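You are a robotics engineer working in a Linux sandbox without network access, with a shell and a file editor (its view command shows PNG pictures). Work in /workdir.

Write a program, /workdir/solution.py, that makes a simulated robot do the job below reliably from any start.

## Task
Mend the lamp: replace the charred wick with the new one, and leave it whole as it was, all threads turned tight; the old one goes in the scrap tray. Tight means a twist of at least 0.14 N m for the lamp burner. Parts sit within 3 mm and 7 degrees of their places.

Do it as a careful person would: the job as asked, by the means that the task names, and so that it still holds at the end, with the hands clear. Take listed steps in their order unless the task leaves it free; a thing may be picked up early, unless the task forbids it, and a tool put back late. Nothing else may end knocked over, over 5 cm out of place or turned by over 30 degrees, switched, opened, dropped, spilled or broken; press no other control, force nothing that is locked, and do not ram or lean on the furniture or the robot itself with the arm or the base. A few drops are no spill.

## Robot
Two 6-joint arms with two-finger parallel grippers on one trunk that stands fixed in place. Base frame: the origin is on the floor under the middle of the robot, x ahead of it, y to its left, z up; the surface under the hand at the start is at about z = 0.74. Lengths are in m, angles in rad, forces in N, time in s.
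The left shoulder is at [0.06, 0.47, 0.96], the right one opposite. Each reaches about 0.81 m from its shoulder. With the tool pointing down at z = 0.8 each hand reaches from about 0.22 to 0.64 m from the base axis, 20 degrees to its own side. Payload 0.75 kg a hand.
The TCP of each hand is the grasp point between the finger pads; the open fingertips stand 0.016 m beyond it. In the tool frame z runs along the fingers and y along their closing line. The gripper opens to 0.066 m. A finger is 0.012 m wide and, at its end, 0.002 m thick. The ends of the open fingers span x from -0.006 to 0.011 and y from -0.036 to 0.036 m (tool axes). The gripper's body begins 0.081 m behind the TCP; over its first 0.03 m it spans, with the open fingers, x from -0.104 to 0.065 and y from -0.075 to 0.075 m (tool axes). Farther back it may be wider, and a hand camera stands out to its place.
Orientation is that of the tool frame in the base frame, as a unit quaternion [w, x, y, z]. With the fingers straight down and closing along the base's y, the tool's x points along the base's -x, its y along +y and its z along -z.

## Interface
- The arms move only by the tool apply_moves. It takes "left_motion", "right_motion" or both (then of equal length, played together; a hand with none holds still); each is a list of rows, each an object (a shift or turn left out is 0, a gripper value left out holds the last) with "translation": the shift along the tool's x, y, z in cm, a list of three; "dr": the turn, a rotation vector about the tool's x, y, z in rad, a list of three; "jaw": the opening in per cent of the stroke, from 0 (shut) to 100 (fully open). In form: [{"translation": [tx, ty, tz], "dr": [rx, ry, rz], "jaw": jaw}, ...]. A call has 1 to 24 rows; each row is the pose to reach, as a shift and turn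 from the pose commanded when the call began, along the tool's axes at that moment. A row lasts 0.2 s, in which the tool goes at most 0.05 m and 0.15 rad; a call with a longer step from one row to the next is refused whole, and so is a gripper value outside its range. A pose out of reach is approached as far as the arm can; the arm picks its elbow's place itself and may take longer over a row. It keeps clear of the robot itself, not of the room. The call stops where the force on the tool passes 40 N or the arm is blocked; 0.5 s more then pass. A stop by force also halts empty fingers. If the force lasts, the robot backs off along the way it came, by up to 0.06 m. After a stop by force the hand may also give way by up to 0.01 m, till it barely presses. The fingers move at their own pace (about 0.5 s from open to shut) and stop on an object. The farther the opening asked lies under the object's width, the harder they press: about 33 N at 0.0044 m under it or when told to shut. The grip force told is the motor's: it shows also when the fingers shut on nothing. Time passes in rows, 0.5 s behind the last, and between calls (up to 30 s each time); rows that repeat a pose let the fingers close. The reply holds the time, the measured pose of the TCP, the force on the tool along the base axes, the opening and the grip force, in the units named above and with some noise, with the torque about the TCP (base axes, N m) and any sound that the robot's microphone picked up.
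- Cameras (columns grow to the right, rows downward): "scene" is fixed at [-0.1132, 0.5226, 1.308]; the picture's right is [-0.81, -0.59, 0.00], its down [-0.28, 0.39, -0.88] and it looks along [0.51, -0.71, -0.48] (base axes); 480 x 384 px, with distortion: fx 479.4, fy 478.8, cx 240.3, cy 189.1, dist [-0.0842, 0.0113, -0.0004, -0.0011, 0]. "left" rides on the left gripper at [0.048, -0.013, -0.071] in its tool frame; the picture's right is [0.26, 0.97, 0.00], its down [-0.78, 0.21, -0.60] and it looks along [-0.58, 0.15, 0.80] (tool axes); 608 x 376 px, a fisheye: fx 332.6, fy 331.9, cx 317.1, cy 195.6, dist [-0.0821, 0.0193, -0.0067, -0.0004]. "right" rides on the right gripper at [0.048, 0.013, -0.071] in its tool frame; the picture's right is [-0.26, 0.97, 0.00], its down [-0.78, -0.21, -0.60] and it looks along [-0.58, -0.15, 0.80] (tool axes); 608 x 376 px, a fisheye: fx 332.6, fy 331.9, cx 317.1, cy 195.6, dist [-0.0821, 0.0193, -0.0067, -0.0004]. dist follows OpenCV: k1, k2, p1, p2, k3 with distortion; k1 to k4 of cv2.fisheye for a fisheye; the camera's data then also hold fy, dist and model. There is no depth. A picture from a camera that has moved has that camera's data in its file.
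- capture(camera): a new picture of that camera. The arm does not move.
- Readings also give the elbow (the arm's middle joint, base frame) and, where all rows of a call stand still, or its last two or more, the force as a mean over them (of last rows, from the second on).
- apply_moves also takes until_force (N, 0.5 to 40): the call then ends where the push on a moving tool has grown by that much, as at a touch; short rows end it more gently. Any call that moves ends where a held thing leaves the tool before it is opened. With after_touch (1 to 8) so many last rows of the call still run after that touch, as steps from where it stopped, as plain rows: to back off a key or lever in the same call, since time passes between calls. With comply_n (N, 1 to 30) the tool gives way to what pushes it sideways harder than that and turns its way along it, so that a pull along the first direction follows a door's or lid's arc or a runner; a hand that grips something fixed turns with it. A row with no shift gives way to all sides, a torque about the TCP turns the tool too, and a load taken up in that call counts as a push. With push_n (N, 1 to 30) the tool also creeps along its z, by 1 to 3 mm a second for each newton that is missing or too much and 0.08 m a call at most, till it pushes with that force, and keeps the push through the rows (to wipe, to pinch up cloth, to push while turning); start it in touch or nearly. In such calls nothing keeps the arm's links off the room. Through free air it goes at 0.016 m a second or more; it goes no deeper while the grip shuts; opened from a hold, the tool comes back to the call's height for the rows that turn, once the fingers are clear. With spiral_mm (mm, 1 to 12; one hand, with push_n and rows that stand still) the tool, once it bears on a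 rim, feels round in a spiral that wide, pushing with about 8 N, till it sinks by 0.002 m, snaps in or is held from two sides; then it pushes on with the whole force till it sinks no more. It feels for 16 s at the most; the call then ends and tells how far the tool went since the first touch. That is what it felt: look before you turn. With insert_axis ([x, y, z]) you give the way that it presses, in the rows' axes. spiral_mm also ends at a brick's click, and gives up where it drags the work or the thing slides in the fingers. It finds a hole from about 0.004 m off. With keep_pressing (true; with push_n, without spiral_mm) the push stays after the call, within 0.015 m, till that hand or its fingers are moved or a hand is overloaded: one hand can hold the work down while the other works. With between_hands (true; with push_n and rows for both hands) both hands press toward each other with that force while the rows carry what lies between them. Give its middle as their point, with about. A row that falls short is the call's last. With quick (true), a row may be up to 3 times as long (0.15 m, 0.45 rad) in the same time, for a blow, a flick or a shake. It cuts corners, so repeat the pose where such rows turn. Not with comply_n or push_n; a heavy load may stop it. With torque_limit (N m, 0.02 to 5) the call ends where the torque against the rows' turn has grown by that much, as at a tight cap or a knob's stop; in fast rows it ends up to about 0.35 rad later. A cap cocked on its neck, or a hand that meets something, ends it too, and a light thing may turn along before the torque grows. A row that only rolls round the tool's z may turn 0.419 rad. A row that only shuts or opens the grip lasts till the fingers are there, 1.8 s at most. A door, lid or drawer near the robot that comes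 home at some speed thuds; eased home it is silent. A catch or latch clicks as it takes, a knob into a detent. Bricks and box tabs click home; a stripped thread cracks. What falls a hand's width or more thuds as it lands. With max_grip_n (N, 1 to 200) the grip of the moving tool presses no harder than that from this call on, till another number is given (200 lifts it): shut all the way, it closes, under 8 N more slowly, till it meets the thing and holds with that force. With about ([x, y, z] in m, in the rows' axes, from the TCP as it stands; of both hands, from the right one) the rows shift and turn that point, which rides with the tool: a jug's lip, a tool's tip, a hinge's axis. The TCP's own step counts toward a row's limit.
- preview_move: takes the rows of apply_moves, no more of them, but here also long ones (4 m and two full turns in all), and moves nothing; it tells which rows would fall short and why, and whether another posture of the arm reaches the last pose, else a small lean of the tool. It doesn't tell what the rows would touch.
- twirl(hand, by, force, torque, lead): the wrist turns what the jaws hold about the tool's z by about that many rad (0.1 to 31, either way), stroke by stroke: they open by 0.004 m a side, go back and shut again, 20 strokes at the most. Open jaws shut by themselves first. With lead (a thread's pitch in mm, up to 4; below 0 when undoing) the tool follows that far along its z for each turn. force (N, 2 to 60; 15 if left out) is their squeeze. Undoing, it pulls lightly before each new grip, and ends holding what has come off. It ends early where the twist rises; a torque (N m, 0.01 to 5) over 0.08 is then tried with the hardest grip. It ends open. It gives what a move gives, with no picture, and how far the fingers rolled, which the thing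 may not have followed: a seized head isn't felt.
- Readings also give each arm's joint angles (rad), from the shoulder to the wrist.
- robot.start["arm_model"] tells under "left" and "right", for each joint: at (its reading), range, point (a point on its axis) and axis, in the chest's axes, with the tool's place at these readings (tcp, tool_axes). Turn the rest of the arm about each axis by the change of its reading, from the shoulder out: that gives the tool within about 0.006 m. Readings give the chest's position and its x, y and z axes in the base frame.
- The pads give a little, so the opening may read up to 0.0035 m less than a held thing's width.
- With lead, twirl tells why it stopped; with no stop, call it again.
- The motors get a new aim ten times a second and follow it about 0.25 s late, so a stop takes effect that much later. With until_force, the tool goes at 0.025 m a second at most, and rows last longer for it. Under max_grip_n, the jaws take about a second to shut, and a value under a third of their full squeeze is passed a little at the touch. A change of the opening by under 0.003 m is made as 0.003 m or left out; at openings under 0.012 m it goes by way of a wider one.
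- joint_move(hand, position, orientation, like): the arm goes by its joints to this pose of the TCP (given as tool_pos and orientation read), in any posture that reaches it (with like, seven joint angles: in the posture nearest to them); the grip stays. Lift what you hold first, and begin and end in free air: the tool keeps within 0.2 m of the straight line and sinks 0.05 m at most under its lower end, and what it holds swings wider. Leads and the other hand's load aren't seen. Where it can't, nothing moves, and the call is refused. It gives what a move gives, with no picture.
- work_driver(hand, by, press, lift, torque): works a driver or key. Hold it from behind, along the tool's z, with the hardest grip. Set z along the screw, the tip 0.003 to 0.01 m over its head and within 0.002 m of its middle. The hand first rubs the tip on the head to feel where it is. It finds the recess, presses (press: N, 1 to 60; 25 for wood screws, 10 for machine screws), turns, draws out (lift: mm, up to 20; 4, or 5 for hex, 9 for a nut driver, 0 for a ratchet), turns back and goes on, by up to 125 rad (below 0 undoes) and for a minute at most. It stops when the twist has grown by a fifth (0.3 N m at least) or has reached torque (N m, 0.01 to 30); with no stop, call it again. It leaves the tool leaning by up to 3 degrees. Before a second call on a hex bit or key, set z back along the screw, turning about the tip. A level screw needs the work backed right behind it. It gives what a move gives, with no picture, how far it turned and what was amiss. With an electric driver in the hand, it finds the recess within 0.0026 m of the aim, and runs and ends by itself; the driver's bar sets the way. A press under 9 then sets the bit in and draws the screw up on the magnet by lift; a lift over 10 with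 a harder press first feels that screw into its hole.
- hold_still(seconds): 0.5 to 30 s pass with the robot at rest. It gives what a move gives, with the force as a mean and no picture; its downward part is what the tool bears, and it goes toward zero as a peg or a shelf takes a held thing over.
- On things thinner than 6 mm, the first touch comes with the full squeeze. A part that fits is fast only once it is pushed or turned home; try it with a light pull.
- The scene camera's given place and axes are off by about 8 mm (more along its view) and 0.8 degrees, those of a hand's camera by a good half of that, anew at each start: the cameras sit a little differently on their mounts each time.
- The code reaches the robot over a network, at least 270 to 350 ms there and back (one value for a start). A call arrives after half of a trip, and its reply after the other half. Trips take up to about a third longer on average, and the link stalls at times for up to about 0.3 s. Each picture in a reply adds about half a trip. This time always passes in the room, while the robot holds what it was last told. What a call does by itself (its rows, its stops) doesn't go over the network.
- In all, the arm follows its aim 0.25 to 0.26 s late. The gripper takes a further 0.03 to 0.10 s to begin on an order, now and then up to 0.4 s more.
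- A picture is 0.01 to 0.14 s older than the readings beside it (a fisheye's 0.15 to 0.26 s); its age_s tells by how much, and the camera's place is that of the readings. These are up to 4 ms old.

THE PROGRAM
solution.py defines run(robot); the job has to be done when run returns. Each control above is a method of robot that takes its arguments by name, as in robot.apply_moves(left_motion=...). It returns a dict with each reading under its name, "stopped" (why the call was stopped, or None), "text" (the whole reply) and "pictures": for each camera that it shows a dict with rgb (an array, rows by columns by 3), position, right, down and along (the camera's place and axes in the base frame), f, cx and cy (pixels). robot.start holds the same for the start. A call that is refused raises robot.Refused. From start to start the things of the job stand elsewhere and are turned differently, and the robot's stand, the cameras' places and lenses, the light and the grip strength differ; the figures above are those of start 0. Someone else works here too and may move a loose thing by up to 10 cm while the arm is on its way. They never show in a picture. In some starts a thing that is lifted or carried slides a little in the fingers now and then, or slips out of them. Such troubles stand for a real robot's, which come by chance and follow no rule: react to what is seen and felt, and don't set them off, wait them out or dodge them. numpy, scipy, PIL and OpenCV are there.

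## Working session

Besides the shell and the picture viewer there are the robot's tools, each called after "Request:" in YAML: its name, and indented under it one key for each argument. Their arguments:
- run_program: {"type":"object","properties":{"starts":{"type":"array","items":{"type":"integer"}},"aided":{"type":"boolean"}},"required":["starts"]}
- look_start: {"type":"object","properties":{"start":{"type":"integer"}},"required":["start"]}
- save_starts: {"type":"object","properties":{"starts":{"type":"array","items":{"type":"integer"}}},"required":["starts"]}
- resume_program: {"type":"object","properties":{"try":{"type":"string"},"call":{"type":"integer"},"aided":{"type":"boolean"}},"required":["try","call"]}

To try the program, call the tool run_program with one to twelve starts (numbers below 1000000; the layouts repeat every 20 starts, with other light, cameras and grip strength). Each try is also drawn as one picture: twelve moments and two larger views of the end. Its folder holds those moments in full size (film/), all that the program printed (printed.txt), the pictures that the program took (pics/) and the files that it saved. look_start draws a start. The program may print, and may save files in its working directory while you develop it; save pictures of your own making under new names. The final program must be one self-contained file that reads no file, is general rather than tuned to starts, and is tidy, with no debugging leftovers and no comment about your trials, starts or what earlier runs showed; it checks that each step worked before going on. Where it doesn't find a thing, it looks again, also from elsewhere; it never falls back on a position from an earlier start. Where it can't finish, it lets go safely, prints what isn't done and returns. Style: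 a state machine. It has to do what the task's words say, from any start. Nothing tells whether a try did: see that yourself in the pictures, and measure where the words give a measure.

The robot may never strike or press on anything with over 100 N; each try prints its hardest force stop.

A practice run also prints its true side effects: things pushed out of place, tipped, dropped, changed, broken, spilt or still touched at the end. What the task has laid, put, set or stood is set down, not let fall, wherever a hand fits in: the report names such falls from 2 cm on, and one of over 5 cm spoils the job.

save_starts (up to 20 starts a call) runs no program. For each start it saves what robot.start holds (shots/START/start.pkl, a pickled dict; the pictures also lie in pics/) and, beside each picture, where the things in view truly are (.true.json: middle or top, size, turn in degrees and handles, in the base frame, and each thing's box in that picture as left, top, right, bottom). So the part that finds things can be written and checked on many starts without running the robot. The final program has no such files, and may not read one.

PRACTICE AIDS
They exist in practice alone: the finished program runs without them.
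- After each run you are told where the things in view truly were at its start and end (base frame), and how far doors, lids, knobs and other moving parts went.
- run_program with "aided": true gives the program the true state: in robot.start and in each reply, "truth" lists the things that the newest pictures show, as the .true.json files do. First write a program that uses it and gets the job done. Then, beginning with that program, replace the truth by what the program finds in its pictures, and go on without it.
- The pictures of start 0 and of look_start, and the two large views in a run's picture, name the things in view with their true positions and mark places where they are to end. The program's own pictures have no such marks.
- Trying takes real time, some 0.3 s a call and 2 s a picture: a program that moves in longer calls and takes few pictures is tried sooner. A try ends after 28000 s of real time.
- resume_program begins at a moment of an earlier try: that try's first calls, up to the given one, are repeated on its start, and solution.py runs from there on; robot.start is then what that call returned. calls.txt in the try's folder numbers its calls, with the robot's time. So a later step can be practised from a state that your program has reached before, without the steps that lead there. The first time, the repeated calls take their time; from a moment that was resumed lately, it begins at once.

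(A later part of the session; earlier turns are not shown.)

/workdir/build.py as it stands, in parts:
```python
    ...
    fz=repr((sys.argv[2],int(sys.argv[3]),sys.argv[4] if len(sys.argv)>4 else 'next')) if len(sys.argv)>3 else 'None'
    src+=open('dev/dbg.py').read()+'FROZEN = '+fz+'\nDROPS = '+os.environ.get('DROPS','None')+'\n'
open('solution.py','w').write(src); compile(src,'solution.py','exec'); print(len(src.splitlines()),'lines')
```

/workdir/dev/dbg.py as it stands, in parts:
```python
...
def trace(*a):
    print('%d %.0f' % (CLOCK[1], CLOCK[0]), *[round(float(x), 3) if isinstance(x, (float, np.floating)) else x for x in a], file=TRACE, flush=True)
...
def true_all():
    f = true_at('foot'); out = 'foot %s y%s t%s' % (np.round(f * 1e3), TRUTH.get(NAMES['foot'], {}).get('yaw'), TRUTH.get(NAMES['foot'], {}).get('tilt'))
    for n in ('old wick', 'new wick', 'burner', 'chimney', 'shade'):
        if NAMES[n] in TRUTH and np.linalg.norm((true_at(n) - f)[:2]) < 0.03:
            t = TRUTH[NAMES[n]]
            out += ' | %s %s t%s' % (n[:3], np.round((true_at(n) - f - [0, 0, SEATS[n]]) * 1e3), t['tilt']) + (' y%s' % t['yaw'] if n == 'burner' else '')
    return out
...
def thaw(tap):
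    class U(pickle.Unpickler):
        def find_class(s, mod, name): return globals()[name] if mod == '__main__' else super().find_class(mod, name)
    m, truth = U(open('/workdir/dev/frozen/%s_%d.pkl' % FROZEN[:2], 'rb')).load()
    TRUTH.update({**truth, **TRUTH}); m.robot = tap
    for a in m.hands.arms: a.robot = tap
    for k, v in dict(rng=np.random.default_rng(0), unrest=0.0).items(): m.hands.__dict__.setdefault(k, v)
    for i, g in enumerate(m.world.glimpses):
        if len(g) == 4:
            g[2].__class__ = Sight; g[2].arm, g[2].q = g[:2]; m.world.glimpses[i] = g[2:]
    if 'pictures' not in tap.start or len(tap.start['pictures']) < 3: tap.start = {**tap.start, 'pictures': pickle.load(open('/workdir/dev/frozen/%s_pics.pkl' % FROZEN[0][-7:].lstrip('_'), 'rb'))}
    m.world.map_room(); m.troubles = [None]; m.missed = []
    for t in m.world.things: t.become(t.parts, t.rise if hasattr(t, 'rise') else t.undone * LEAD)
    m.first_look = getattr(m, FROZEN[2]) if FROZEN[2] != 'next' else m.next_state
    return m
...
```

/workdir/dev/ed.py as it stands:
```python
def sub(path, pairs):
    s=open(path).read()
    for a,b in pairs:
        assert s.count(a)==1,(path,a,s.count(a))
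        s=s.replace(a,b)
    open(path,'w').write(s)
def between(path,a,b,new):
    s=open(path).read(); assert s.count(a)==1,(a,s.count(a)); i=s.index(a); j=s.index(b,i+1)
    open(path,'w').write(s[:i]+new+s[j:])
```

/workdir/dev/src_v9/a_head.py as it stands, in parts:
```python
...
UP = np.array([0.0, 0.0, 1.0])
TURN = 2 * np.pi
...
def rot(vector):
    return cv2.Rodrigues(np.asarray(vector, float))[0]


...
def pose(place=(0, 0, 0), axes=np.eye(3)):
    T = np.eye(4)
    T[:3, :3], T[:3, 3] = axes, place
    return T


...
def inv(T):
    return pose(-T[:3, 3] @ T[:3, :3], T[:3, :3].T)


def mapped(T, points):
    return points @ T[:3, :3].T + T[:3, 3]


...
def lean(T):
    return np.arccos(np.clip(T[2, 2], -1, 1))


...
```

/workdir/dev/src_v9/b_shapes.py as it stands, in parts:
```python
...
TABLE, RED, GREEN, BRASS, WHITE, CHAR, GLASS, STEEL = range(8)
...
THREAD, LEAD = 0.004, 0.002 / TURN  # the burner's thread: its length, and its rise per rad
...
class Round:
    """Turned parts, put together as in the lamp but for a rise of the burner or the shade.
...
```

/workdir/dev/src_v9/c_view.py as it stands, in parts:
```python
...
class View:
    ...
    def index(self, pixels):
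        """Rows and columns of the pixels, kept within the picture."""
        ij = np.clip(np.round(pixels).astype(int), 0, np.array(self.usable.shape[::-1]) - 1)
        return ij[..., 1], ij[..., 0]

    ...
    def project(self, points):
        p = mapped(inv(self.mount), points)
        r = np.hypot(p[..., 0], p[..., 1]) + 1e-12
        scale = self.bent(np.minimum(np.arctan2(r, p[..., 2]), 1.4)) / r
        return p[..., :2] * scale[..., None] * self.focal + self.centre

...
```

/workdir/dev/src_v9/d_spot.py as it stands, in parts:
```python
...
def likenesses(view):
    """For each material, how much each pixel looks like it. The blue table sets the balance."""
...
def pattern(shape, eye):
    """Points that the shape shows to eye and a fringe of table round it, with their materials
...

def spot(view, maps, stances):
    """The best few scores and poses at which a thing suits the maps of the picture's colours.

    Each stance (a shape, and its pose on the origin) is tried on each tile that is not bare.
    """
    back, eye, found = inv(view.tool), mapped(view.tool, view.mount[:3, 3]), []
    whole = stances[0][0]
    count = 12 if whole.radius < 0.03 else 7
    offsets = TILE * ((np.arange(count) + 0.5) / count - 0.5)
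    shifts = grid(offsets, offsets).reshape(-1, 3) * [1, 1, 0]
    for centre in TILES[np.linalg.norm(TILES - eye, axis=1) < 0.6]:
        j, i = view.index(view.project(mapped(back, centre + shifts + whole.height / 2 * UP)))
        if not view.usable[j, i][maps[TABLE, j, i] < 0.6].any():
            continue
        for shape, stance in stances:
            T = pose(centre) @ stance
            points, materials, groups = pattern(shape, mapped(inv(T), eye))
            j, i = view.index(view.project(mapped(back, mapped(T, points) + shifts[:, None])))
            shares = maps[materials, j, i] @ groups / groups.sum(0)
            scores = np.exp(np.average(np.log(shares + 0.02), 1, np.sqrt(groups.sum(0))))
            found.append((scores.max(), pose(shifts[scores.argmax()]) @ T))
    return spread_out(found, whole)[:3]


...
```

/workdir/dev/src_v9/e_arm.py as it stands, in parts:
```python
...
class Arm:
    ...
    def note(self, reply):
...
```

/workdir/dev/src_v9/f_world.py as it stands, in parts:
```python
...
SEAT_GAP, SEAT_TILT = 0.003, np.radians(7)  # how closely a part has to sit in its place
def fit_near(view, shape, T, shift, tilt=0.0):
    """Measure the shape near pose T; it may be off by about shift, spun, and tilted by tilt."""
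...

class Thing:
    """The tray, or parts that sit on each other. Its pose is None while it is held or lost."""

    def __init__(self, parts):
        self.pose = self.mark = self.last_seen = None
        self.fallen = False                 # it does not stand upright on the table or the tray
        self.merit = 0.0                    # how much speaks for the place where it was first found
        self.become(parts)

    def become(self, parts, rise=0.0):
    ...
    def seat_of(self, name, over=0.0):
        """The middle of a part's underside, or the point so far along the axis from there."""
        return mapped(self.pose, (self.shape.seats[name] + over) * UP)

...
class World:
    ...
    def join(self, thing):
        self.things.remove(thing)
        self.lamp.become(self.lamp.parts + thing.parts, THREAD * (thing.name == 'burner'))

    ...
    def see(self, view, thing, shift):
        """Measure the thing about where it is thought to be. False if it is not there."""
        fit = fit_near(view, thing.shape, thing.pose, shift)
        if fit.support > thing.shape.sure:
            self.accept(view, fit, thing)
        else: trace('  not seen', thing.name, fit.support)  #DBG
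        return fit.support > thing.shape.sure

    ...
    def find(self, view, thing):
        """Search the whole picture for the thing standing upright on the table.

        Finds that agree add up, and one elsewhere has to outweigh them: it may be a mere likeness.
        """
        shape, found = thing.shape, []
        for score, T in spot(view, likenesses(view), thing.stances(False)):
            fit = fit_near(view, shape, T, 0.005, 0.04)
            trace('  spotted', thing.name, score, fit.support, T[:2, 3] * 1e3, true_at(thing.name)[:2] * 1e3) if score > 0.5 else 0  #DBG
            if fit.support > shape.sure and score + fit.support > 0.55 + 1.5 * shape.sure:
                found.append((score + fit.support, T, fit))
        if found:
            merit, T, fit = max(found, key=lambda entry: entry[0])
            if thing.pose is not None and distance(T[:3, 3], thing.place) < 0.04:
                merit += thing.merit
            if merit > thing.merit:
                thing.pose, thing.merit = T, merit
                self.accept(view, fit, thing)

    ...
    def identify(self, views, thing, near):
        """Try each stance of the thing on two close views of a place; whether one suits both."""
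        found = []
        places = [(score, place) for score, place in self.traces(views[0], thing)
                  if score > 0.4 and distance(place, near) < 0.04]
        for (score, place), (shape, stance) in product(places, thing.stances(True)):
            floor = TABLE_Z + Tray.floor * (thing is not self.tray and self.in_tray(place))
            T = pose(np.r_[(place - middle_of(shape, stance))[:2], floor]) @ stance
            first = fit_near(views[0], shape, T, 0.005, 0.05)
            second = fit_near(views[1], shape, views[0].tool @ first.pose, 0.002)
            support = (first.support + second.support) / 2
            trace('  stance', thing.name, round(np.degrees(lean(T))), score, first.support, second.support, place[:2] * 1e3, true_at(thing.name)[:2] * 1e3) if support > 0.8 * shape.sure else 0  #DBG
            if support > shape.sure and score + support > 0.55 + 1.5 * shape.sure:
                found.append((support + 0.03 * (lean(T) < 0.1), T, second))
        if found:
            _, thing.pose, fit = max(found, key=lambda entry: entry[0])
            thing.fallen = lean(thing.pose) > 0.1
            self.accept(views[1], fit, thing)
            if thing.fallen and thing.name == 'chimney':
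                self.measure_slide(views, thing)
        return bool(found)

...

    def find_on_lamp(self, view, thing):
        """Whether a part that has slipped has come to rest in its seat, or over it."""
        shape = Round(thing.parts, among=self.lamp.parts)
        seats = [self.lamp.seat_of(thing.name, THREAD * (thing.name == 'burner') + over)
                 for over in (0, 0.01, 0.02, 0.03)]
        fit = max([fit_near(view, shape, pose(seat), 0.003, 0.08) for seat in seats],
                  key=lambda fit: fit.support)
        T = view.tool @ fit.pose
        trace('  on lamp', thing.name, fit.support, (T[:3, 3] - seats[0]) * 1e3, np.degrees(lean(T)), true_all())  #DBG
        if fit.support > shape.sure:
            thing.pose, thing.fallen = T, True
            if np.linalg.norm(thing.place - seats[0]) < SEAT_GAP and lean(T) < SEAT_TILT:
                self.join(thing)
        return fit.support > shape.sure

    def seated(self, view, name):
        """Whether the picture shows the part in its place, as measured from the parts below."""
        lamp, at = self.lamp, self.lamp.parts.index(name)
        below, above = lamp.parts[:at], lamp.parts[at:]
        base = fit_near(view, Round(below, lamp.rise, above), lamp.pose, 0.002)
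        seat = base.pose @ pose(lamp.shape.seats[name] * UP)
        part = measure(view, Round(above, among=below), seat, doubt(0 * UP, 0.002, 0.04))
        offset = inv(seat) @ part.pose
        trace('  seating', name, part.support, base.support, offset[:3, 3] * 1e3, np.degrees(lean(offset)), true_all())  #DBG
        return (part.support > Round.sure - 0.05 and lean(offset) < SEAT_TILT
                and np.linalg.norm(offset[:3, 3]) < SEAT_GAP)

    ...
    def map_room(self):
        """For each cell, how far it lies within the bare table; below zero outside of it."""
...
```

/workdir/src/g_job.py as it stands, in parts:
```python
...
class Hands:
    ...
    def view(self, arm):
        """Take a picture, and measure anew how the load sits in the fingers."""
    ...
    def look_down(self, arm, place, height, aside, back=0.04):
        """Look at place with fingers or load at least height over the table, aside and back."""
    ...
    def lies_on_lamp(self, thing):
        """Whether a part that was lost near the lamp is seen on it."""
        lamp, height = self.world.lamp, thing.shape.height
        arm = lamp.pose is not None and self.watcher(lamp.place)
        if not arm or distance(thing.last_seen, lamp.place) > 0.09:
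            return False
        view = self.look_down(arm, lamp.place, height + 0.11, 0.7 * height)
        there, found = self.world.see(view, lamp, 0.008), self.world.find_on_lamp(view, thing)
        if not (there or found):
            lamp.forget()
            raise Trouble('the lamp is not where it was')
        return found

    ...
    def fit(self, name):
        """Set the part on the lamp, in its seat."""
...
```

Request:
run_program:
  starts: [150,151,152,153,154,155,156,157,158,159,160,161]

```text
start 150: the program ran to its end; ended at 766 s after 478 calls; force stops 0; side effects: none; picture: runs/047_start150/film.png
truly, at the start (base frame, m): new wick middle [0.334, -0.157, 0.756], turned 79.0 degrees; lamp chimney middle [0.46, 0.17, 0.872], turned -90.0 degrees; lamp shade middle [0.46, 0.17, 0.88], turned -90.0 degrees; lamp burner middle [0.46, 0.17, 0.81], turned -90.0 degrees; lamp scrap top [0.415, 0.024, 0.744], turned 84.0 degrees; scrap tray middle [0.415, 0.024, 0.751], turned 84.0 degrees; paraffin lamp foot middle [0.46, 0.17, 0.786], turned -90.0 degrees; mould side middle [0.49, -0.318, 0.773], turned 180.0 degrees; mould side middle [0.49, -0.362, 0.773], turned 180.0 degrees
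truly, at the end (base frame, m): new wick middle [0.46, 0.174, 0.818], turned 69.0 degrees; lamp chimney middle [0.459, 0.174, 0.872], turned -84.0 degrees; lamp shade middle [0.459, 0.174, 0.88], turned -87.0 degrees; lamp burner middle [0.459, 0.173, 0.81], turned -177.0 degrees; charred wick middle [0.416, 0.025, 0.76], turned -102.0 degrees; lamp scrap top [0.415, 0.024, 0.744], turned 83.0 degrees; mould side middle [0.49, -0.362, 0.773], turned 180.0 degrees; long divider middle [0.49, -0.409, 0.77], turned 0.0 degrees; mould side middle [0.49, -0.318, 0.773], turned 180.0 degrees; clamping frame middle [0.402, -0.58, 0.757], turned -90.0 degrees; paraffin lamp foot middle [0.459, 0.173, 0.786], turned -88.0 degrees; mould base middle [0.57, -0.58, 0.748], turned -90.0 degrees
The lamp is mended.

start 151: the program ran to its end; ended at 581 s after 358 calls; force stops 0; side effects: none; picture: runs/047_start151/film.png
truly, at the start (base frame, m): new wick middle [0.343, -0.04, 0.756], turned -31.0 degrees; lamp chimney middle [0.41, 0.22, 0.872], turned -90.0 degrees; lamp shade middle [0.41, 0.22, 0.88], turned -90.0 degrees; lamp burner middle [0.41, 0.22, 0.81], turned -90.0 degrees; lamp scrap top [0.444, -0.001, 0.744], turned -28.0 degrees; scrap tray middle [0.444, -0.001, 0.751], turned -28.0 degrees; paraffin lamp foot middle [0.41, 0.22, 0.786], turned -90.0 degrees; mould side middle [0.44, -0.269, 0.773], turned 180.0 degrees; mould side middle [0.44, -0.313, 0.773], turned 180.0 degrees; leaflet middle [0.731, 0.03, 0.873], turned -90.0 degrees; long divider middle [0.44, -0.359, 0.77], turned 0.0 degrees
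truly, at the end (base frame, m): lamp chimney middle [0.411, 0.22, 0.872], turned -90.0 degrees; lamp shade middle [0.411, 0.22, 0.88], turned -90.0 degrees; lamp burner middle [0.41, 0.22, 0.81], turned -149.0 degrees; charred wick middle [0.445, 0.0, 0.76], turned -105.0 degrees; lamp scrap top [0.444, -0.001, 0.744], turned -28.0 degrees; long divider middle [0.44, -0.359, 0.77], turned 0.0 degrees; mould side middle [0.44, -0.313, 0.773], turned 180.0 degrees; mould side middle [0.44, -0.269, 0.773], turned 180.0 degrees; clamping frame middle [0.352, -0.53, 0.757], turned -90.0 degrees; paraffin lamp foot middle [0.41, 0.22, 0.786], turned -90.0 degrees; mould base middle [0.52, -0.53, 0.748], turned -90.0 degrees; mould end middle [0.379, -0.707, 0.769], turned -90.0 degrees; mould end middle [0.501, -0.707, 0.769], turned -90.0 degrees; short divider middle [0.379, -0.753, 0.769], turned -90.0 degrees
The lamp is mended.

start 152: the program ran to its end; ended at 1102 s after 368 calls; force stops 0; side effects: none; picture: runs/047_start152/film.png
truly, at the start (base frame, m): new wick middle [0.302, -0.077, 0.756], turned 27.0 degrees; lamp chimney middle [0.41, 0.12, 0.872], turned -90.0 degrees; lamp shade middle [0.41, 0.12, 0.88], turned -90.0 degrees; lamp burner middle [0.41, 0.12, 0.81], turned -90.0 degrees; lamp scrap top [0.472, -0.077, 0.744], turned -58.0 degrees; scrap tray middle [0.472, -0.077, 0.751], turned -58.0 degrees; paraffin lamp foot middle [0.41, 0.12, 0.786], turned -90.0 degrees; leaflet middle [0.664, -0.11, 0.873], turned -93.0 degrees; mould side middle [0.44, -0.368, 0.773], turned 180.0 degrees; mould side middle [0.44, -0.412, 0.773], turned 180.0 degrees
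truly, at the end (base frame, m): new wick middle [0.302, -0.077, 0.756], turned 27.0 degrees; lamp chimney middle [0.426, 0.14, 0.887], turned -76.0 degrees; lamp shade middle [0.428, 0.142, 0.894], turned -74.0 degrees; lamp burner middle [0.41, 0.12, 0.81], turned -90.0 degrees; charred wick middle [0.411, 0.12, 0.818], turned -86.0 degrees; lamp scrap top [0.472, -0.077, 0.744], turned -58.0 degrees; mould side middle [0.44, -0.412, 0.773], turned 180.0 degrees; mould side middle [0.44, -0.368, 0.773], turned 180.0 degrees; long divider middle [0.44, -0.459, 0.77], turned 0.0 degrees; clamping frame middle [0.352, -0.63, 0.757], turned -90.0 degrees; paraffin lamp foot middle [0.41, 0.12, 0.786], turned -90.0 degrees; mould base middle [0.52, -0.63, 0.748], turned -90.0 degrees
move_chimney: stopped in row 7 (left hand): the held thing left the tool; the commanded pose is now the measured one
search: the chimney is nowhere to be seen
Not done: the old wick is not seen in the tray; the new wick is not in; chimney and shade are not on.

start 153: the program ran to its end; ended at 858 s after 536 calls; force stops 0; side effects: none; picture: runs/047_start153/film.png
truly, at the start (base frame, m): new wick middle [0.42, -0.095, 0.756], turned 151.0 degrees; lamp chimney middle [0.46, 0.07, 0.872], turned -90.0 degrees; lamp shade middle [0.46, 0.07, 0.88], turned -90.0 degrees; lamp burner middle [0.46, 0.07, 0.81], turned -90.0 degrees; lamp scrap top [0.34, -0.274, 0.744], turned 91.0 degrees; scrap tray middle [0.34, -0.274, 0.751], turned 91.0 degrees; mould side middle [0.49, -0.419, 0.773], turned 180.0 degrees; paraffin lamp foot middle [0.46, 0.07, 0.786], turned -90.0 degrees; mould side middle [0.49, -0.463, 0.773], turned 180.0 degrees; leaflet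 middle [0.729, -0.173, 0.873], turned -99.0 degrees; long divider middle [0.49, -0.509, 0.77], turned 0.0 degrees
truly, at the end (base frame, m): new wick middle [0.459, 0.071, 0.818], turned 134.0 degrees; lamp chimney middle [0.459, 0.071, 0.872], turned -85.0 degrees; lamp shade middle [0.459, 0.071, 0.88], turned -85.0 degrees; lamp burner middle [0.459, 0.071, 0.81], turned -164.0 degrees; charred wick middle [0.34, -0.274, 0.76], turned -92.0 degrees; lamp scrap top [0.34, -0.274, 0.744], turned 91.0 degrees; mould side middle [0.49, -0.419, 0.773], turned 180.0 degrees; mould side middle [0.49, -0.463, 0.773], turned 180.0 degrees; scrap tray middle [0.34, -0.274, 0.751], turned 91.0 degrees; long divider middle [0.49, -0.509, 0.77], turned 0.0 degrees; clamping frame middle [0.402, -0.68, 0.757], turned -90.0 degrees; paraffin lamp foot middle [0.459, 0.071, 0.786], turned -89.0 degrees
The lamp is mended.

start 154: the program ran to its end; ended at 632 s after 380 calls; force stops 0; side effects: none; picture: runs/047_start154/film.png
truly, at the start (base frame, m): new wick middle [0.47, 0.029, 0.756], turned 115.0 degrees; lamp chimney middle [0.36, 0.17, 0.872], turned -90.0 degrees; lamp shade middle [0.36, 0.17, 0.88], turned -90.0 degrees; lamp burner middle [0.36, 0.17, 0.81], turned -90.0 degrees; lamp scrap top [0.293, -0.009, 0.744], turned -57.0 degrees; scrap tray middle [0.293, -0.009, 0.751], turned -57.0 degrees; paraffin lamp foot middle [0.36, 0.17, 0.786], turned -90.0 degrees; mould side middle [0.39, -0.318, 0.773], turned 180.0 degrees; leaflet middle [0.685, 0.05, 0.873], turned -80.0 degrees; mould side middle [0.39, -0.362, 0.773], turned 180.0 degrees
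truly, at the end (base frame, m): new wick middle [0.361, 0.171, 0.818], turned 107.0 degrees; lamp chimney middle [0.36, 0.172, 0.872], turned -84.0 degrees; lamp shade middle [0.36, 0.172, 0.88], turned -87.0 degrees; lamp burner middle [0.36, 0.171, 0.81], turned -167.0 degrees; charred wick middle [0.296, -0.007, 0.76], turned -109.0 degrees; lamp scrap top [0.293, -0.009, 0.744], turned -57.0 degrees; mould side middle [0.39, -0.362, 0.773], turned 180.0 degrees; long divider middle [0.39, -0.409, 0.77], turned 0.0 degrees; mould side middle [0.39, -0.318, 0.773], turned 180.0 degrees; clamping frame middle [0.302, -0.58, 0.757], turned -90.0 degrees; paraffin lamp foot middle [0.36, 0.171, 0.786], turned -89.0 degrees; mould base middle [0.47, -0.58, 0.748], turned -90.0 degrees; mould end middle [0.329, -0.757, 0.769], turned -90.0 degrees
The lamp is mended.

start 155: the program ran to its end; ended at 898 s after 544 calls; force stops 0; side effects: none; picture: runs/047_start155/film.png
truly, at the start (base frame, m): new wick middle [0.563, -0.164, 0.756], turned -4.0 degrees; lamp chimney middle [0.51, 0.12, 0.872], turned -90.0 degrees; lamp shade middle [0.51, 0.12, 0.88], turned -90.0 degrees; lamp burner middle [0.51, 0.12, 0.81], turned -90.0 degrees; lamp scrap top [0.432, -0.111, 0.744], turned 171.0 degrees; paraffin lamp foot middle [0.51, 0.12, 0.786], turned -90.0 degrees; scrap tray middle [0.432, -0.111, 0.751], turned 171.0 degrees
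truly, at the end (base frame, m): lamp chimney middle [0.51, 0.122, 0.872], turned -90.0 degrees; lamp shade middle [0.51, 0.122, 0.88], turned -90.0 degrees; lamp burner middle [0.51, 0.122, 0.81], turned -179.0 degrees; charred wick middle [0.432, -0.112, 0.76], turned -112.0 degrees; lamp scrap top [0.432, -0.111, 0.744], turned 171.0 degrees; mould side middle [0.54, -0.412, 0.773], turned 180.0 degrees; mould side middle [0.54, -0.368, 0.773], turned 180.0 degrees; long divider middle [0.54, -0.459, 0.77], turned 0.0 degrees; clamping frame middle [0.452, -0.63, 0.757], turned -90.0 degrees; scrap tray middle [0.432, -0.111, 0.751], turned 171.0 degrees; paraffin lamp foot middle [0.51, 0.122, 0.786], turned -89.0 degrees
The lamp is mended.

start 156: the program ran to its end; ended at 747 s after 458 calls; force stops 0; side effects: none; picture: runs/047_start156/film.png
truly, at the start (base frame, m): new wick middle [0.369, -0.185, 0.756], turned -35.0 degrees; lamp chimney middle [0.36, 0.07, 0.872], turned -90.0 degrees; lamp shade middle [0.36, 0.07, 0.88], turned -90.0 degrees; lamp burner middle [0.36, 0.07, 0.81], turned -90.0 degrees; lamp scrap top [0.331, -0.078, 0.744], turned 72.0 degrees; scrap tray middle [0.331, -0.078, 0.751], turned 72.0 degrees; paraffin lamp foot middle [0.36, 0.07, 0.786], turned -90.0 degrees; leaflet middle [0.623, 0.038, 0.873], turned -99.0 degrees; mould side middle [0.39, -0.418, 0.773], turned 180.0 degrees; mould side middle [0.39, -0.462, 0.773], turned 180.0 degrees
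truly, at the end (base frame, m): new wick middle [0.36, 0.071, 0.818], turned -16.0 degrees; lamp chimney middle [0.361, 0.071, 0.872], turned -90.0 degrees; lamp shade middle [0.361, 0.071, 0.88], turned -90.0 degrees; lamp burner middle [0.36, 0.071, 0.81], turned -179.0 degrees; charred wick middle [0.331, -0.077, 0.76], turned -101.0 degrees; lamp scrap top [0.332, -0.079, 0.744], turned 72.0 degrees; mould side middle [0.39, -0.418, 0.773], turned 180.0 degrees; mould side middle [0.39, -0.462, 0.773], turned 180.0 degrees; long divider middle [0.39, -0.509, 0.77], turned 0.0 degrees; clamping frame middle [0.302, -0.68, 0.757], turned -90.0 degrees; mould base middle [0.47, -0.68, 0.748], turned -90.0 degrees; paraffin lamp foot middle [0.36, 0.071, 0.786], turned -91.0 degrees; scrap tray middle [0.332, -0.079, 0.751], turned 72.0 degrees
fit_chimney: stopped in row 7 (left hand): the held thing left the tool; the commanded pose is now the measured one
The lamp is mended.

start 157: the program ran to its end; ended at 652 s after 384 calls; force stops 0; side effects: none; picture: runs/047_start157/film.png
truly, at the start (base frame, m): new wick middle [0.239, 0.038, 0.756], turned 151.0 degrees; lamp chimney middle [0.36, 0.07, 0.872], turned -90.0 degrees; lamp shade middle [0.36, 0.07, 0.88], turned -90.0 degrees; lamp burner middle [0.36, 0.07, 0.81], turned -90.0 degrees; lamp scrap top [0.386, -0.121, 0.744], turned -48.0 degrees; scrap tray middle [0.386, -0.121, 0.751], turned -48.0 degrees; paraffin lamp foot middle [0.36, 0.07, 0.786], turned -90.0 degrees; leaflet middle [0.62, -0.185, 0.873], turned -87.0 degrees; mould side middle [0.39, -0.418, 0.773], turned 180.0 degrees; mould side middle [0.39, -0.462, 0.773], turned 180.0 degrees
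truly, at the end (base frame, m): lamp chimney middle [0.36, 0.071, 0.872], turned -89.0 degrees; lamp shade middle [0.36, 0.071, 0.88], turned -89.0 degrees; lamp burner middle [0.36, 0.07, 0.81], turned -176.0 degrees; charred wick middle [0.385, -0.121, 0.76], turned -100.0 degrees; lamp scrap top [0.386, -0.121, 0.744], turned -48.0 degrees; mould side middle [0.39, -0.418, 0.773], turned 180.0 degrees; mould side middle [0.39, -0.462, 0.773], turned 180.0 degrees; long divider middle [0.39, -0.509, 0.77], turned 0.0 degrees; leaflet middle [0.62, -0.185, 0.873], turned -87.0 degrees; scrap tray middle [0.386, -0.121, 0.751], turned -48.0 degrees; clamping frame middle [0.302, -0.68, 0.757], turned -90.0 degrees; mould base middle [0.47, -0.68, 0.748], turned -90.0 degrees; paraffin lamp foot middle [0.36, 0.07, 0.786], turned -90.0 degrees
The lamp is mended.

start 158: the program ran to its end; ended at 594 s after 367 calls; force stops 0; side effects: none; picture: runs/047_start158/film.png
truly, at the start (base frame, m): new wick middle [0.401, 0.084, 0.756], turned -92.0 degrees; lamp chimney middle [0.36, 0.22, 0.872], turned -90.0 degrees; lamp shade middle [0.36, 0.22, 0.88], turned -90.0 degrees; lamp burner middle [0.36, 0.22, 0.81], turned -90.0 degrees; lamp scrap top [0.271, 0.024, 0.744], turned 38.0 degrees; long divider middle [0.39, -0.359, 0.77], turned 0.0 degrees; mould base middle [0.47, -0.53, 0.748], turned -90.0 degrees; mould side middle [0.39, -0.312, 0.773], turned 180.0 degrees; clamping frame middle [0.302, -0.53, 0.757], turned -90.0 degrees; mould side middle [0.39, -0.268, 0.773], turned 180.0 degrees; mould end middle [0.451, -0.707, 0.769], turned -90.0 degrees; paraffin lamp foot middle [0.36, 0.22, 0.786], turned -90.0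 degrees; mould end middle [0.329, -0.707, 0.769], turned -90.0 degrees; short divider middle [0.451, -0.753, 0.769], turned -90.0 degrees; short divider middle [0.329, -0.753, 0.769], turned -90.0 degrees; leaflet middle [0.729, -0.53, 0.873], turned -90.0 degrees
truly, at the end (base frame, m): new wick middle [0.36, 0.221, 0.818], turned -84.0 degrees; lamp chimney middle [0.36, 0.22, 0.872], turned -87.0 degrees; lamp shade middle [0.36, 0.22, 0.88], turned -85.0 degrees; lamp burner middle [0.36, 0.221, 0.81], turned -176.0 degrees; charred wick middle [0.272, 0.025, 0.76], turned -120.0 degrees; lamp scrap top [0.271, 0.024, 0.744], turned 38.0 degrees; long divider middle [0.39, -0.359, 0.77], turned 0.0 degrees; mould side middle [0.39, -0.312, 0.773], turned 180.0 degrees; mould side middle [0.39, -0.268, 0.773], turned 180.0 degrees; paraffin lamp foot middle [0.36, 0.221, 0.786], turned -91.0 degrees; clamping frame middle [0.302, -0.53, 0.757], turned -90.0 degrees; mould base middle [0.47, -0.53, 0.748], turned -90.0 degrees; leaflet middle [0.613, 0.212, 0.873], turned -86.0 degrees; mould end middle [0.329, -0.707, 0.769], turned -90.0 degrees; mould end middle [0.451, -0.707, 0.769], turned -90.0 degrees; short divider middle [0.329, -0.753, 0.769], turned -90.0 degrees
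The lamp is mended.

start 159: the program ran to its end; ended at 730 s after 425 calls; force stops 0; side effects: none; picture: runs/047_start159/film.png
truly, at the start (base frame, m): new wick middle [0.395, 0.015, 0.756], turned 139.0 degrees; lamp chimney middle [0.46, 0.22, 0.872], turned -90.0 degrees; lamp shade middle [0.46, 0.22, 0.88], turned -90.0 degrees; lamp burner middle [0.46, 0.22, 0.81], turned -90.0 degrees; lamp scrap top [0.424, -0.153, 0.744], turned -8.0 degrees; scrap tray middle [0.424, -0.153, 0.751], turned -8.0 degrees; mould side middle [0.49, -0.269, 0.773], turned 180.0 degrees; paraffin lamp foot middle [0.46, 0.22, 0.786], turned -90.0 degrees; mould side middle [0.49, -0.313, 0.773], turned 180.0 degrees; long divider middle [0.49, -0.359, 0.77], turned 0.0 degrees
truly, at the end (base frame, m): new wick middle [0.46, 0.222, 0.818], turned 167.0 degrees; lamp chimney middle [0.46, 0.222, 0.872], turned -90.0 degrees; lamp shade middle [0.459, 0.222, 0.88], turned -89.0 degrees; lamp burner middle [0.46, 0.221, 0.81], turned 173.0 degrees; charred wick middle [0.425, -0.153, 0.76], turned -137.0 degrees; lamp scrap top [0.424, -0.153, 0.744], turned -8.0 degrees; long divider middle [0.49, -0.359, 0.77], turned 0.0 degrees; mould side middle [0.49, -0.313, 0.773], turned 180.0 degrees; clamping frame middle [0.402, -0.53, 0.757], turned -90.0 degrees; mould side middle [0.49, -0.269, 0.773], turned 180.0 degrees; paraffin lamp foot middle [0.46, 0.221, 0.786], turned -89.0 degrees; mould base middle [0.57, -0.53, 0.748], turned -90.0 degrees; scrap tray middle [0.424, -0.153, 0.751], turned -8.0 degrees; mould end middle [0.429, -0.707, 0.769], turned -90.0 degrees; short divider middle [0.429, -0.753, 0.769], turned -90.0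 degrees
fit_new_wick: the new wick is not where it was
The lamp is mended.

start 160: the program ran to its end; ended at 620 s after 368 calls; force stops 0; side effects: none; picture: runs/047_start160/film.png
truly, at the start (base frame, m): new wick middle [0.325, -0.193, 0.756], turned -69.0 degrees; lamp chimney middle [0.31, 0.12, 0.872], turned -90.0 degrees; lamp shade middle [0.31, 0.12, 0.88], turned -90.0 degrees; lamp burner middle [0.31, 0.12, 0.81], turned -90.0 degrees; lamp scrap top [0.306, -0.065, 0.744], turned 101.0 degrees; scrap tray middle [0.306, -0.065, 0.751], turned 101.0 degrees; paraffin lamp foot middle [0.31, 0.12, 0.786], turned -90.0 degrees; mould side middle [0.34, -0.369, 0.773], turned 180.0 degrees; leaflet middle [0.565, 0.052, 0.873], turned -82.0 degrees; mould side middle [0.34, -0.413, 0.773], turned 180.0 degrees
truly, at the end (base frame, m): lamp chimney middle [0.311, 0.12, 0.872], turned -90.0 degrees; lamp shade middle [0.311, 0.12, 0.88], turned -90.0 degrees; lamp burner middle [0.31, 0.12, 0.81], turned -178.0 degrees; charred wick middle [0.306, -0.063, 0.76], turned -103.0 degrees; lamp scrap top [0.306, -0.065, 0.744], turned 102.0 degrees; mould side middle [0.34, -0.413, 0.773], turned 180.0 degrees; mould side middle [0.34, -0.369, 0.773], turned 180.0 degrees; long divider middle [0.34, -0.459, 0.77], turned 0.0 degrees; mould base middle [0.42, -0.63, 0.748], turned -90.0 degrees; clamping frame middle [0.252, -0.63, 0.757], turned -90.0 degrees; paraffin lamp foot middle [0.31, 0.12, 0.786], turned -90.0 degrees; scrap tray middle [0.306, -0.065, 0.751], turned 102.0 degrees; leaflet middle [0.679, -0.63, 0.873], turned -90.0 degrees
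The lamp is mended.

start 161: the program ran to its end; ended at 676 s after 410 calls; force stops 0; side effects: none; picture: runs/047_start161/film.png
truly, at the start (base frame, m): new wick middle [0.36, -0.101, 0.756], turned -155.0 degrees; lamp chimney middle [0.36, 0.07, 0.872], turned -90.0 degrees; lamp shade middle [0.36, 0.07, 0.88], turned -90.0 degrees; lamp burner middle [0.36, 0.07, 0.81], turned -90.0 degrees; lamp scrap top [0.46, -0.27, 0.744], turned -90.0 degrees; paraffin lamp foot middle [0.36, 0.07, 0.786], turned -90.0 degrees; scrap tray middle [0.46, -0.27, 0.751], turned -90.0 degrees; mould side middle [0.39, -0.418, 0.773], turned 180.0 degrees; leaflet middle [0.687, -0.076, 0.873], turned -91.0 degrees; mould side middle [0.39, -0.462, 0.773], turned 180.0 degrees; long divider middle [0.39, -0.509, 0.77], turned 0.0 degrees
truly, at the end (base frame, m): lamp chimney middle [0.361, 0.071, 0.872], turned -90.0 degrees; lamp shade middle [0.36, 0.07, 0.88], turned -89.0 degrees; lamp burner middle [0.36, 0.07, 0.81], turned -178.0 degrees; charred wick middle [0.46, -0.268, 0.76], turned -121.0 degrees; lamp scrap top [0.461, -0.27, 0.744], turned -90.0 degrees; mould side middle [0.39, -0.418, 0.773], turned 180.0 degrees; mould side middle [0.39, -0.462, 0.773], turned 180.0 degrees; long divider middle [0.39, -0.509, 0.77], turned 0.0 degrees; scrap tray middle [0.461, -0.27, 0.751], turned -90.0 degrees; clamping frame middle [0.302, -0.68, 0.757], turned -90.0 degrees; mould base middle [0.47, -0.68, 0.748], turned -90.0 degrees; paraffin lamp foot middle [0.36, 0.07, 0.786], turned -90.0 degrees
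The lamp is mended.
```

View /workdir/runs/047_start152/film.png

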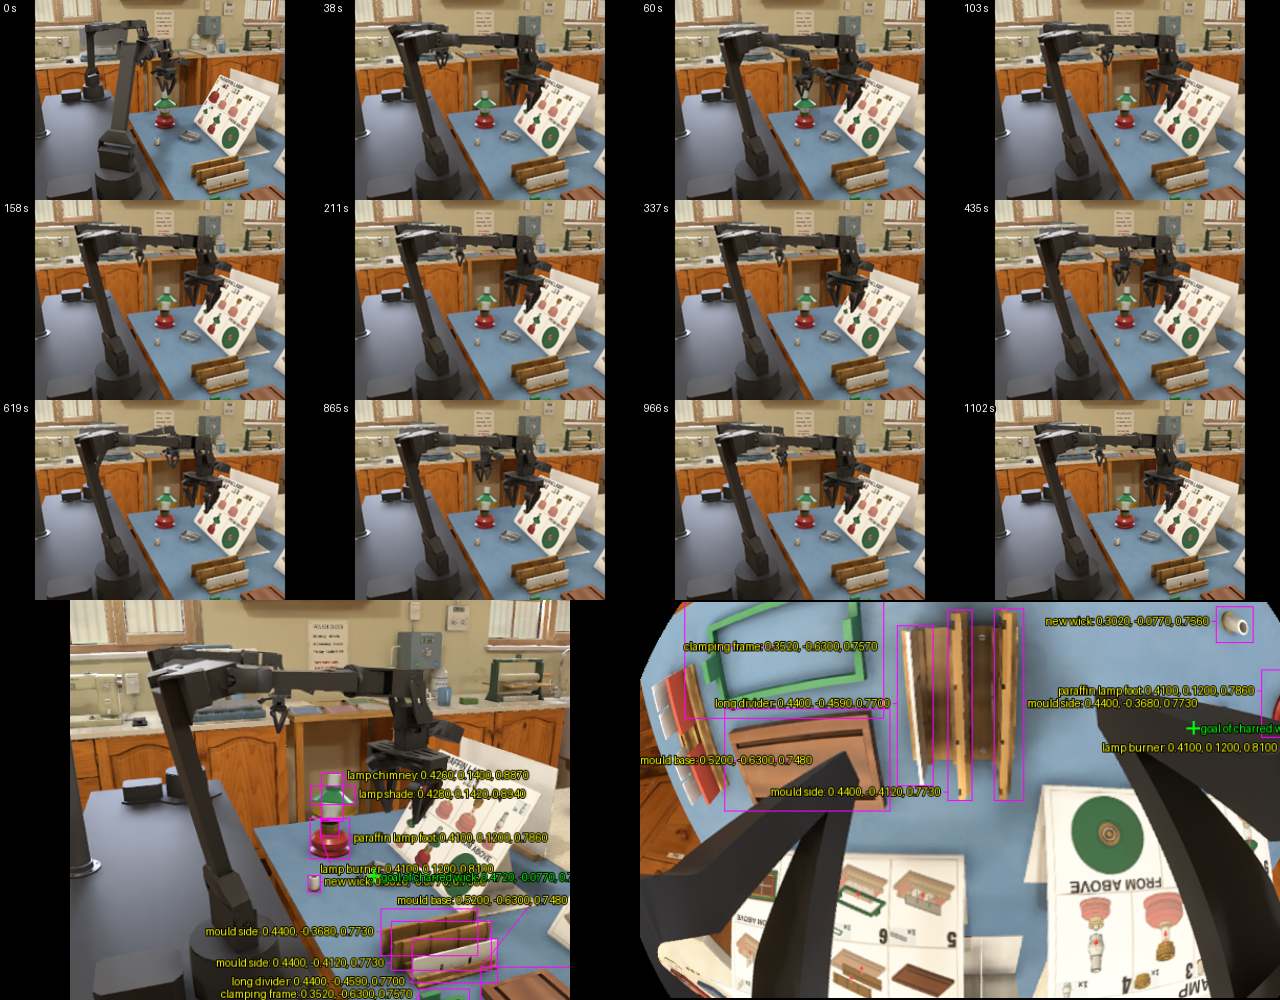

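```bash
cd /workdir; sed -n 18,45p runs/047_start152/calls.txt | cut -c1-170; ls runs/047_start152/pics | head -30; cat dev/pv2.py
```

```text
18 49.3 s capture
19 51.4 s apply_moves
20 52.5 s apply_moves
21 54.5 s apply_moves
22 55.8 s apply_moves
23 57.7 s apply_moves
24 58.1 s capture
25 60.1 s apply_moves
26 61.2 s apply_moves
27 63.5 s apply_moves
28 65.1 s apply_moves
29 66.8 s apply_moves
30 67.2 s capture
31 70.5 s apply_moves
32 71.7 s apply_moves
33 73.0 s apply_moves
34 74.5 s apply_moves
35 75.9 s apply_moves
36 78.4 s apply_moves
37 80.2 s apply_moves
38 80.5 s capture
39 83.7 s apply_moves
40 85.5 s apply_moves
41 85.9 s capture
42 93.0 s apply_moves
43 94.8 s apply_moves
44 95.2 s capture
45 102.5 s apply_moves
000_left.json
000_left.png
000_right.json
000_right.png
000_scene.json
000_scene.png
006_right.json
006_right.png
010_right.json
010_right.png
016_left.json
016_left.png
020_left.json
020_left.png
026_left.json
026_left.png
033_left.json
033_left.png
041_left.json
041_left.png
051_left.json
051_left.png
055_left.json
055_left.png
059_left.json
059_left.png
063_left.json
063_left.png
067_left.json
067_left.png
# pv2.py RUN CALL... : montage of the pictures captured at these calls of a traced run (a-b for a range)
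import sys,pickle,cv2,numpy as np
L=pickle.load(open(f'runs/{sys.argv[1]}/log.pkl','rb'))
calls=[]
for a in sys.argv[2:]:
    lo,hi=(a.split('-')*2)[:2]; calls+=[i for i in range(int(lo),int(hi)+1) if L[i][0]=='capture']
ims=[]
for i in calls:
    im=np.ascontiguousarray(np.asarray(L[i][2]['pictures'][L[i][1]['camera']]['rgb'])[:,:,::-1]); im=cv2.resize(im,(456,282))
    cv2.putText(im,f"{i} {L[i][1]['camera']}",(5,22),0,0.7,(0,255,255),2); ims.append(im)
n=3 if len(ims)>4 else 2
ims+=[np.zeros_like(ims[0])]*(-len(ims)%n)
cv2.imwrite('view/a.png',np.vstack([np.hstack(ims[i:i+n]) for i in range(0,len(ims),n)]))
```

```bash
cd /workdir && python3 - <<'EOF'
import cv2,numpy as np
n=['033','041','051','055']
import glob
ims=[cv2.imread(glob.glob(f'runs/047_start152/pics/{k}_*.png')[0]) for k in n]
cv2.imwrite('view/a.png',np.vstack([np.hstack(ims[:2]),np.hstack(ims[2:])]))
EOF
ls runs/047_start152 runs/047_start152/film; head -c 600 runs/047_start152/pics/041_left.json
```

```text
runs/047_start152:
calls.txt
film
film.png
pics
printed.txt
solution.py

runs/047_start152/film:
00_0s.png
01_38s.png
02_60s.png
03_103s.png
04_158s.png
05_211s.png
06_337s.png
07_435s.png
08_619s.png
09_865s.png
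10_966s.png
11_1102s.png
{"position": [0.3677, 0.1406, 1.0169], "right": [0.5283, 0.8444, 0.0885], "down": [0.6473, -0.4681, 0.6015], "along": [0.5494, -0.2605, -0.7939], "f": 332.6, "cx": 317.1, "cy": 195.6, "fy": 331.9, "dist": [-0.0821, 0.0193, -0.0067, -0.0004], "model": "fisheye", "age_s": 0.192}
```

View /workdir/view/a.png

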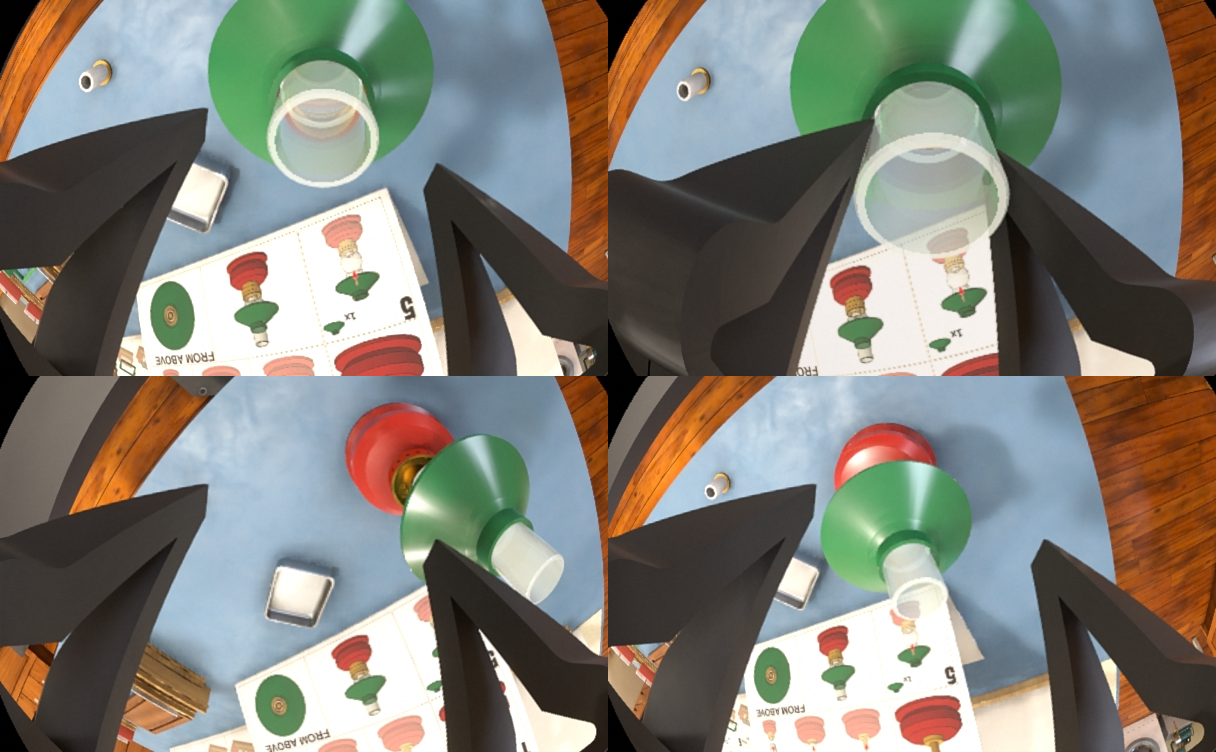

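```bash
cd /workdir && cat > /tmp/e5.py <<'EOF'
exec(open('/workdir/dev/ed.py').read())
between('src/f_world.py', "    def find_on_lamp(self, view, thing):", "    def seated(self, view, name):", '''    def find_on_lamp(self, views, thing):
        """Whether two views show a slipped part at rest in its seat, or askew over it."""
        shape, found = Round(thing.parts, among=self.lamp.parts), []
        seat = self.lamp.seat_of(thing.name, THREAD * (thing.name == 'burner'))
        tilts = [rot(turn * UP) @ [0.3, 0, 0] for turn in np.arange(8) * TURN / 8]
        for over, tilt in product((0, 0.01, 0.02, 0.03), [0 * UP] + tilts):
            first = fit_near(views[0], shape, pose(seat + over * UP, rot(tilt)), 0.003, 0.08)
            second = fit_near(views[1], shape, views[0].tool @ first.pose, 0.002)
            found.append(((first.support + second.support) / 2, views[1].tool @ second.pose))
        support, T = max(found, key=lambda entry: entry[0])
        score = np.mean([colour_score(view, thing.shape, T) for view in views])
        trace('  on lamp', thing.name, support, score, (T[:3, 3] - seat) * 1e3, np.degrees(T[:2, 2]), true_all())  #DBG
        if not convincing(shape, score, support):
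            return False
        thing.pose, thing.fallen = T, True
        if np.linalg.norm(thing.place - seat) < SEAT_GAP and lean(T) < SEAT_TILT:
            self.join(thing)
        return True

''')
sub('src/f_world.py', [
("if fit.support > shape.sure and score + fit.support > 0.55 + 1.5 * shape.sure:", "if convincing(shape, score, fit.support):"),
("if support > shape.sure and score + support > 0.55 + 1.5 * shape.sure:", "if convincing(shape, score, support):"),
('''class Thing:
''','''def convincing(shape, score, support):
    """Whether the score of its colours and the support of its outline show that it is there."""
    return support > shape.sure and score + support > 0.55 + 1.5 * shape.sure


class Thing:
'''),
])
sub('src/d_spot.py', [('''def spot(view, maps, stances):
''','''def colour_score(view, shape, T):
    """How well the picture's colours suit the shape at pose T, whatever lies behind it."""
    seen = inv(view.tool) @ T
    points, materials, _ = pattern(shape, mapped(inv(seen), view.mount[:3, 3]))
    j, i = view.index(view.project(mapped(seen, points)))
    shown = (materials != TABLE) & (view.usable[j, i] > 0)
    return likenesses(view)[materials, j, i][shown].sum() / max(shown.sum(), 10)


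def spot(view, maps, stances):
''')])
sub('src/g_job.py', [('''        view = self.look_down(arm, lamp.place, height + 0.11, 0.7 * height)
        there, found = self.world.see(view, lamp, 0.008), self.world.find_on_lamp(view, thing)
''','''        views = [self.look_down(arm, lamp.place, height + 0.12, aside)
                 for aside in (0.03 + 0.4 * height, 0)]
        there, found = self.world.see(views[0], lamp, 0.008), self.world.find_on_lamp(views, thing)
''')])
EOF
python3 /tmp/e5.py; python3 build.py final; python3 dev/lint.py; python3 build.py dev
```

```text
1938 lines
unused local outline {'eye'}
undefined set()
long []
2071 lines
```

Request:
run_program:
  starts: [152,156]
  aided: true

```text
start 152: the program ran to its end; ended at 812 s after 484 calls; force stops 0; side effects: none; picture: runs/048_start152/film.png
truly, at the start (base frame, m): new wick middle [0.302, -0.077, 0.756], turned 27.0 degrees; lamp chimney middle [0.41, 0.12, 0.872], turned -90.0 degrees; lamp shade middle [0.41, 0.12, 0.88], turned -90.0 degrees; lamp burner middle [0.41, 0.12, 0.81], turned -90.0 degrees; lamp scrap top [0.472, -0.077, 0.744], turned -58.0 degrees; scrap tray middle [0.472, -0.077, 0.751], turned -58.0 degrees; paraffin lamp foot middle [0.41, 0.12, 0.786], turned -90.0 degrees; leaflet middle [0.664, -0.11, 0.873], turned -93.0 degrees; mould side middle [0.44, -0.368, 0.773], turned 180.0 degrees; mould side middle [0.44, -0.412, 0.773], turned 180.0 degrees
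truly, at the end (base frame, m): lamp chimney middle [0.411, 0.12, 0.872], turned -83.0 degrees; lamp shade middle [0.41, 0.12, 0.88], turned -86.0 degrees; lamp burner middle [0.41, 0.12, 0.81], turned -169.0 degrees; charred wick middle [0.471, -0.076, 0.76], turned -128.0 degrees; lamp scrap top [0.472, -0.077, 0.744], turned -58.0 degrees; mould side middle [0.44, -0.412, 0.773], turned 180.0 degrees; mould side middle [0.44, -0.368, 0.773], turned 180.0 degrees; long divider middle [0.44, -0.459, 0.77], turned 0.0 degrees; clamping frame middle [0.352, -0.63, 0.757], turned -90.0 degrees; paraffin lamp foot middle [0.41, 0.12, 0.786], turned -90.0 degrees; mould base middle [0.52, -0.63, 0.748], turned -90.0 degrees
The lamp is mended.

start 156: the program ran to its end; ended at 665 s after 416 calls; force stops 0; side effects: none; picture: runs/048_start156/film.png
truly, at the start (base frame, m): new wick middle [0.369, -0.185, 0.756], turned -35.0 degrees; lamp chimney middle [0.36, 0.07, 0.872], turned -90.0 degrees; lamp shade middle [0.36, 0.07, 0.88], turned -90.0 degrees; lamp burner middle [0.36, 0.07, 0.81], turned -90.0 degrees; lamp scrap top [0.331, -0.078, 0.744], turned 72.0 degrees; scrap tray middle [0.331, -0.078, 0.751], turned 72.0 degrees; paraffin lamp foot middle [0.36, 0.07, 0.786], turned -90.0 degrees; leaflet middle [0.623, 0.038, 0.873], turned -99.0 degrees; mould side middle [0.39, -0.418, 0.773], turned 180.0 degrees; mould side middle [0.39, -0.462, 0.773], turned 180.0 degrees
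truly, at the end (base frame, m): new wick middle [0.36, 0.072, 0.818], turned -14.0 degrees; lamp chimney middle [0.361, 0.072, 0.872], turned -90.0 degrees; lamp shade middle [0.36, 0.072, 0.88], turned -90.0 degrees; lamp burner middle [0.361, 0.071, 0.81], turned -179.0 degrees; charred wick middle [0.331, -0.076, 0.76], turned -99.0 degrees; lamp scrap top [0.332, -0.079, 0.744], turned 72.0 degrees; mould side middle [0.39, -0.418, 0.773], turned 180.0 degrees; mould side middle [0.39, -0.462, 0.773], turned 180.0 degrees; long divider middle [0.39, -0.509, 0.77], turned 0.0 degrees; clamping frame middle [0.302, -0.68, 0.757], turned -90.0 degrees; mould base middle [0.47, -0.68, 0.748], turned -90.0 degrees; paraffin lamp foot middle [0.361, 0.071, 0.786], turned -89.0 degrees; scrap tray middle [0.332, -0.079, 0.751], turned 72.0 degrees
The lamp is mended.
```

```bash
cd /workdir && grep -n "STATE\|lifted\|in hand\|put down" runs/048_start152/trace.txt | head -8 | cut -c1-150; python3 - <<'EOF'
exec(open('/workdir/dev/ed.py').read())
sub('dev/dbg.py', [("    m.world.map_room(); m.troubles", "    for a in m.hands.arms:\n        if FROZEN[2] == 'recover' and a.load and abs(a.width - tap.start[a.name + '_gripper_width']) > 0.002:\n            a.note(tap.start); a.goal = a.command = a.q\n    m.world.map_room(); m.troubles")])
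EOF
```

```text
1:0 0 STATE first_look
16:0 0 STATE survey
44:14 38 STATE move_chimney
52:29 64 lifted chimney foot [410. 120. 740.] y-90.0 t0 | old [0. 0. 0.] t0 | bur [0. 0. 0.] t0 y-90.0 | chi [ 0.  1. 17.] t1 | sha [ 0.  1. 17.] t1
53:30 64   in hand chimney 0.378 1 [ -0.82  -1.75 117.93] [0.15 0.7 ] moved [-1.27 -0.06 -0.24] w 0.033
54:30 64 put down chimney [0.53 0.22 0.74] yaw 0.0 clear 0.012 first (array([0.53, 0.22, 0.74]), np.float64(0.0)) 0.012
55:32 70   in hand chimney 0.361 1 [ -0.75  -1.79 118.15] [0.13 0.78] moved [ 0.07 -0.04  0.22] w 0.033
60:40 80 STATE take_off_burner
```

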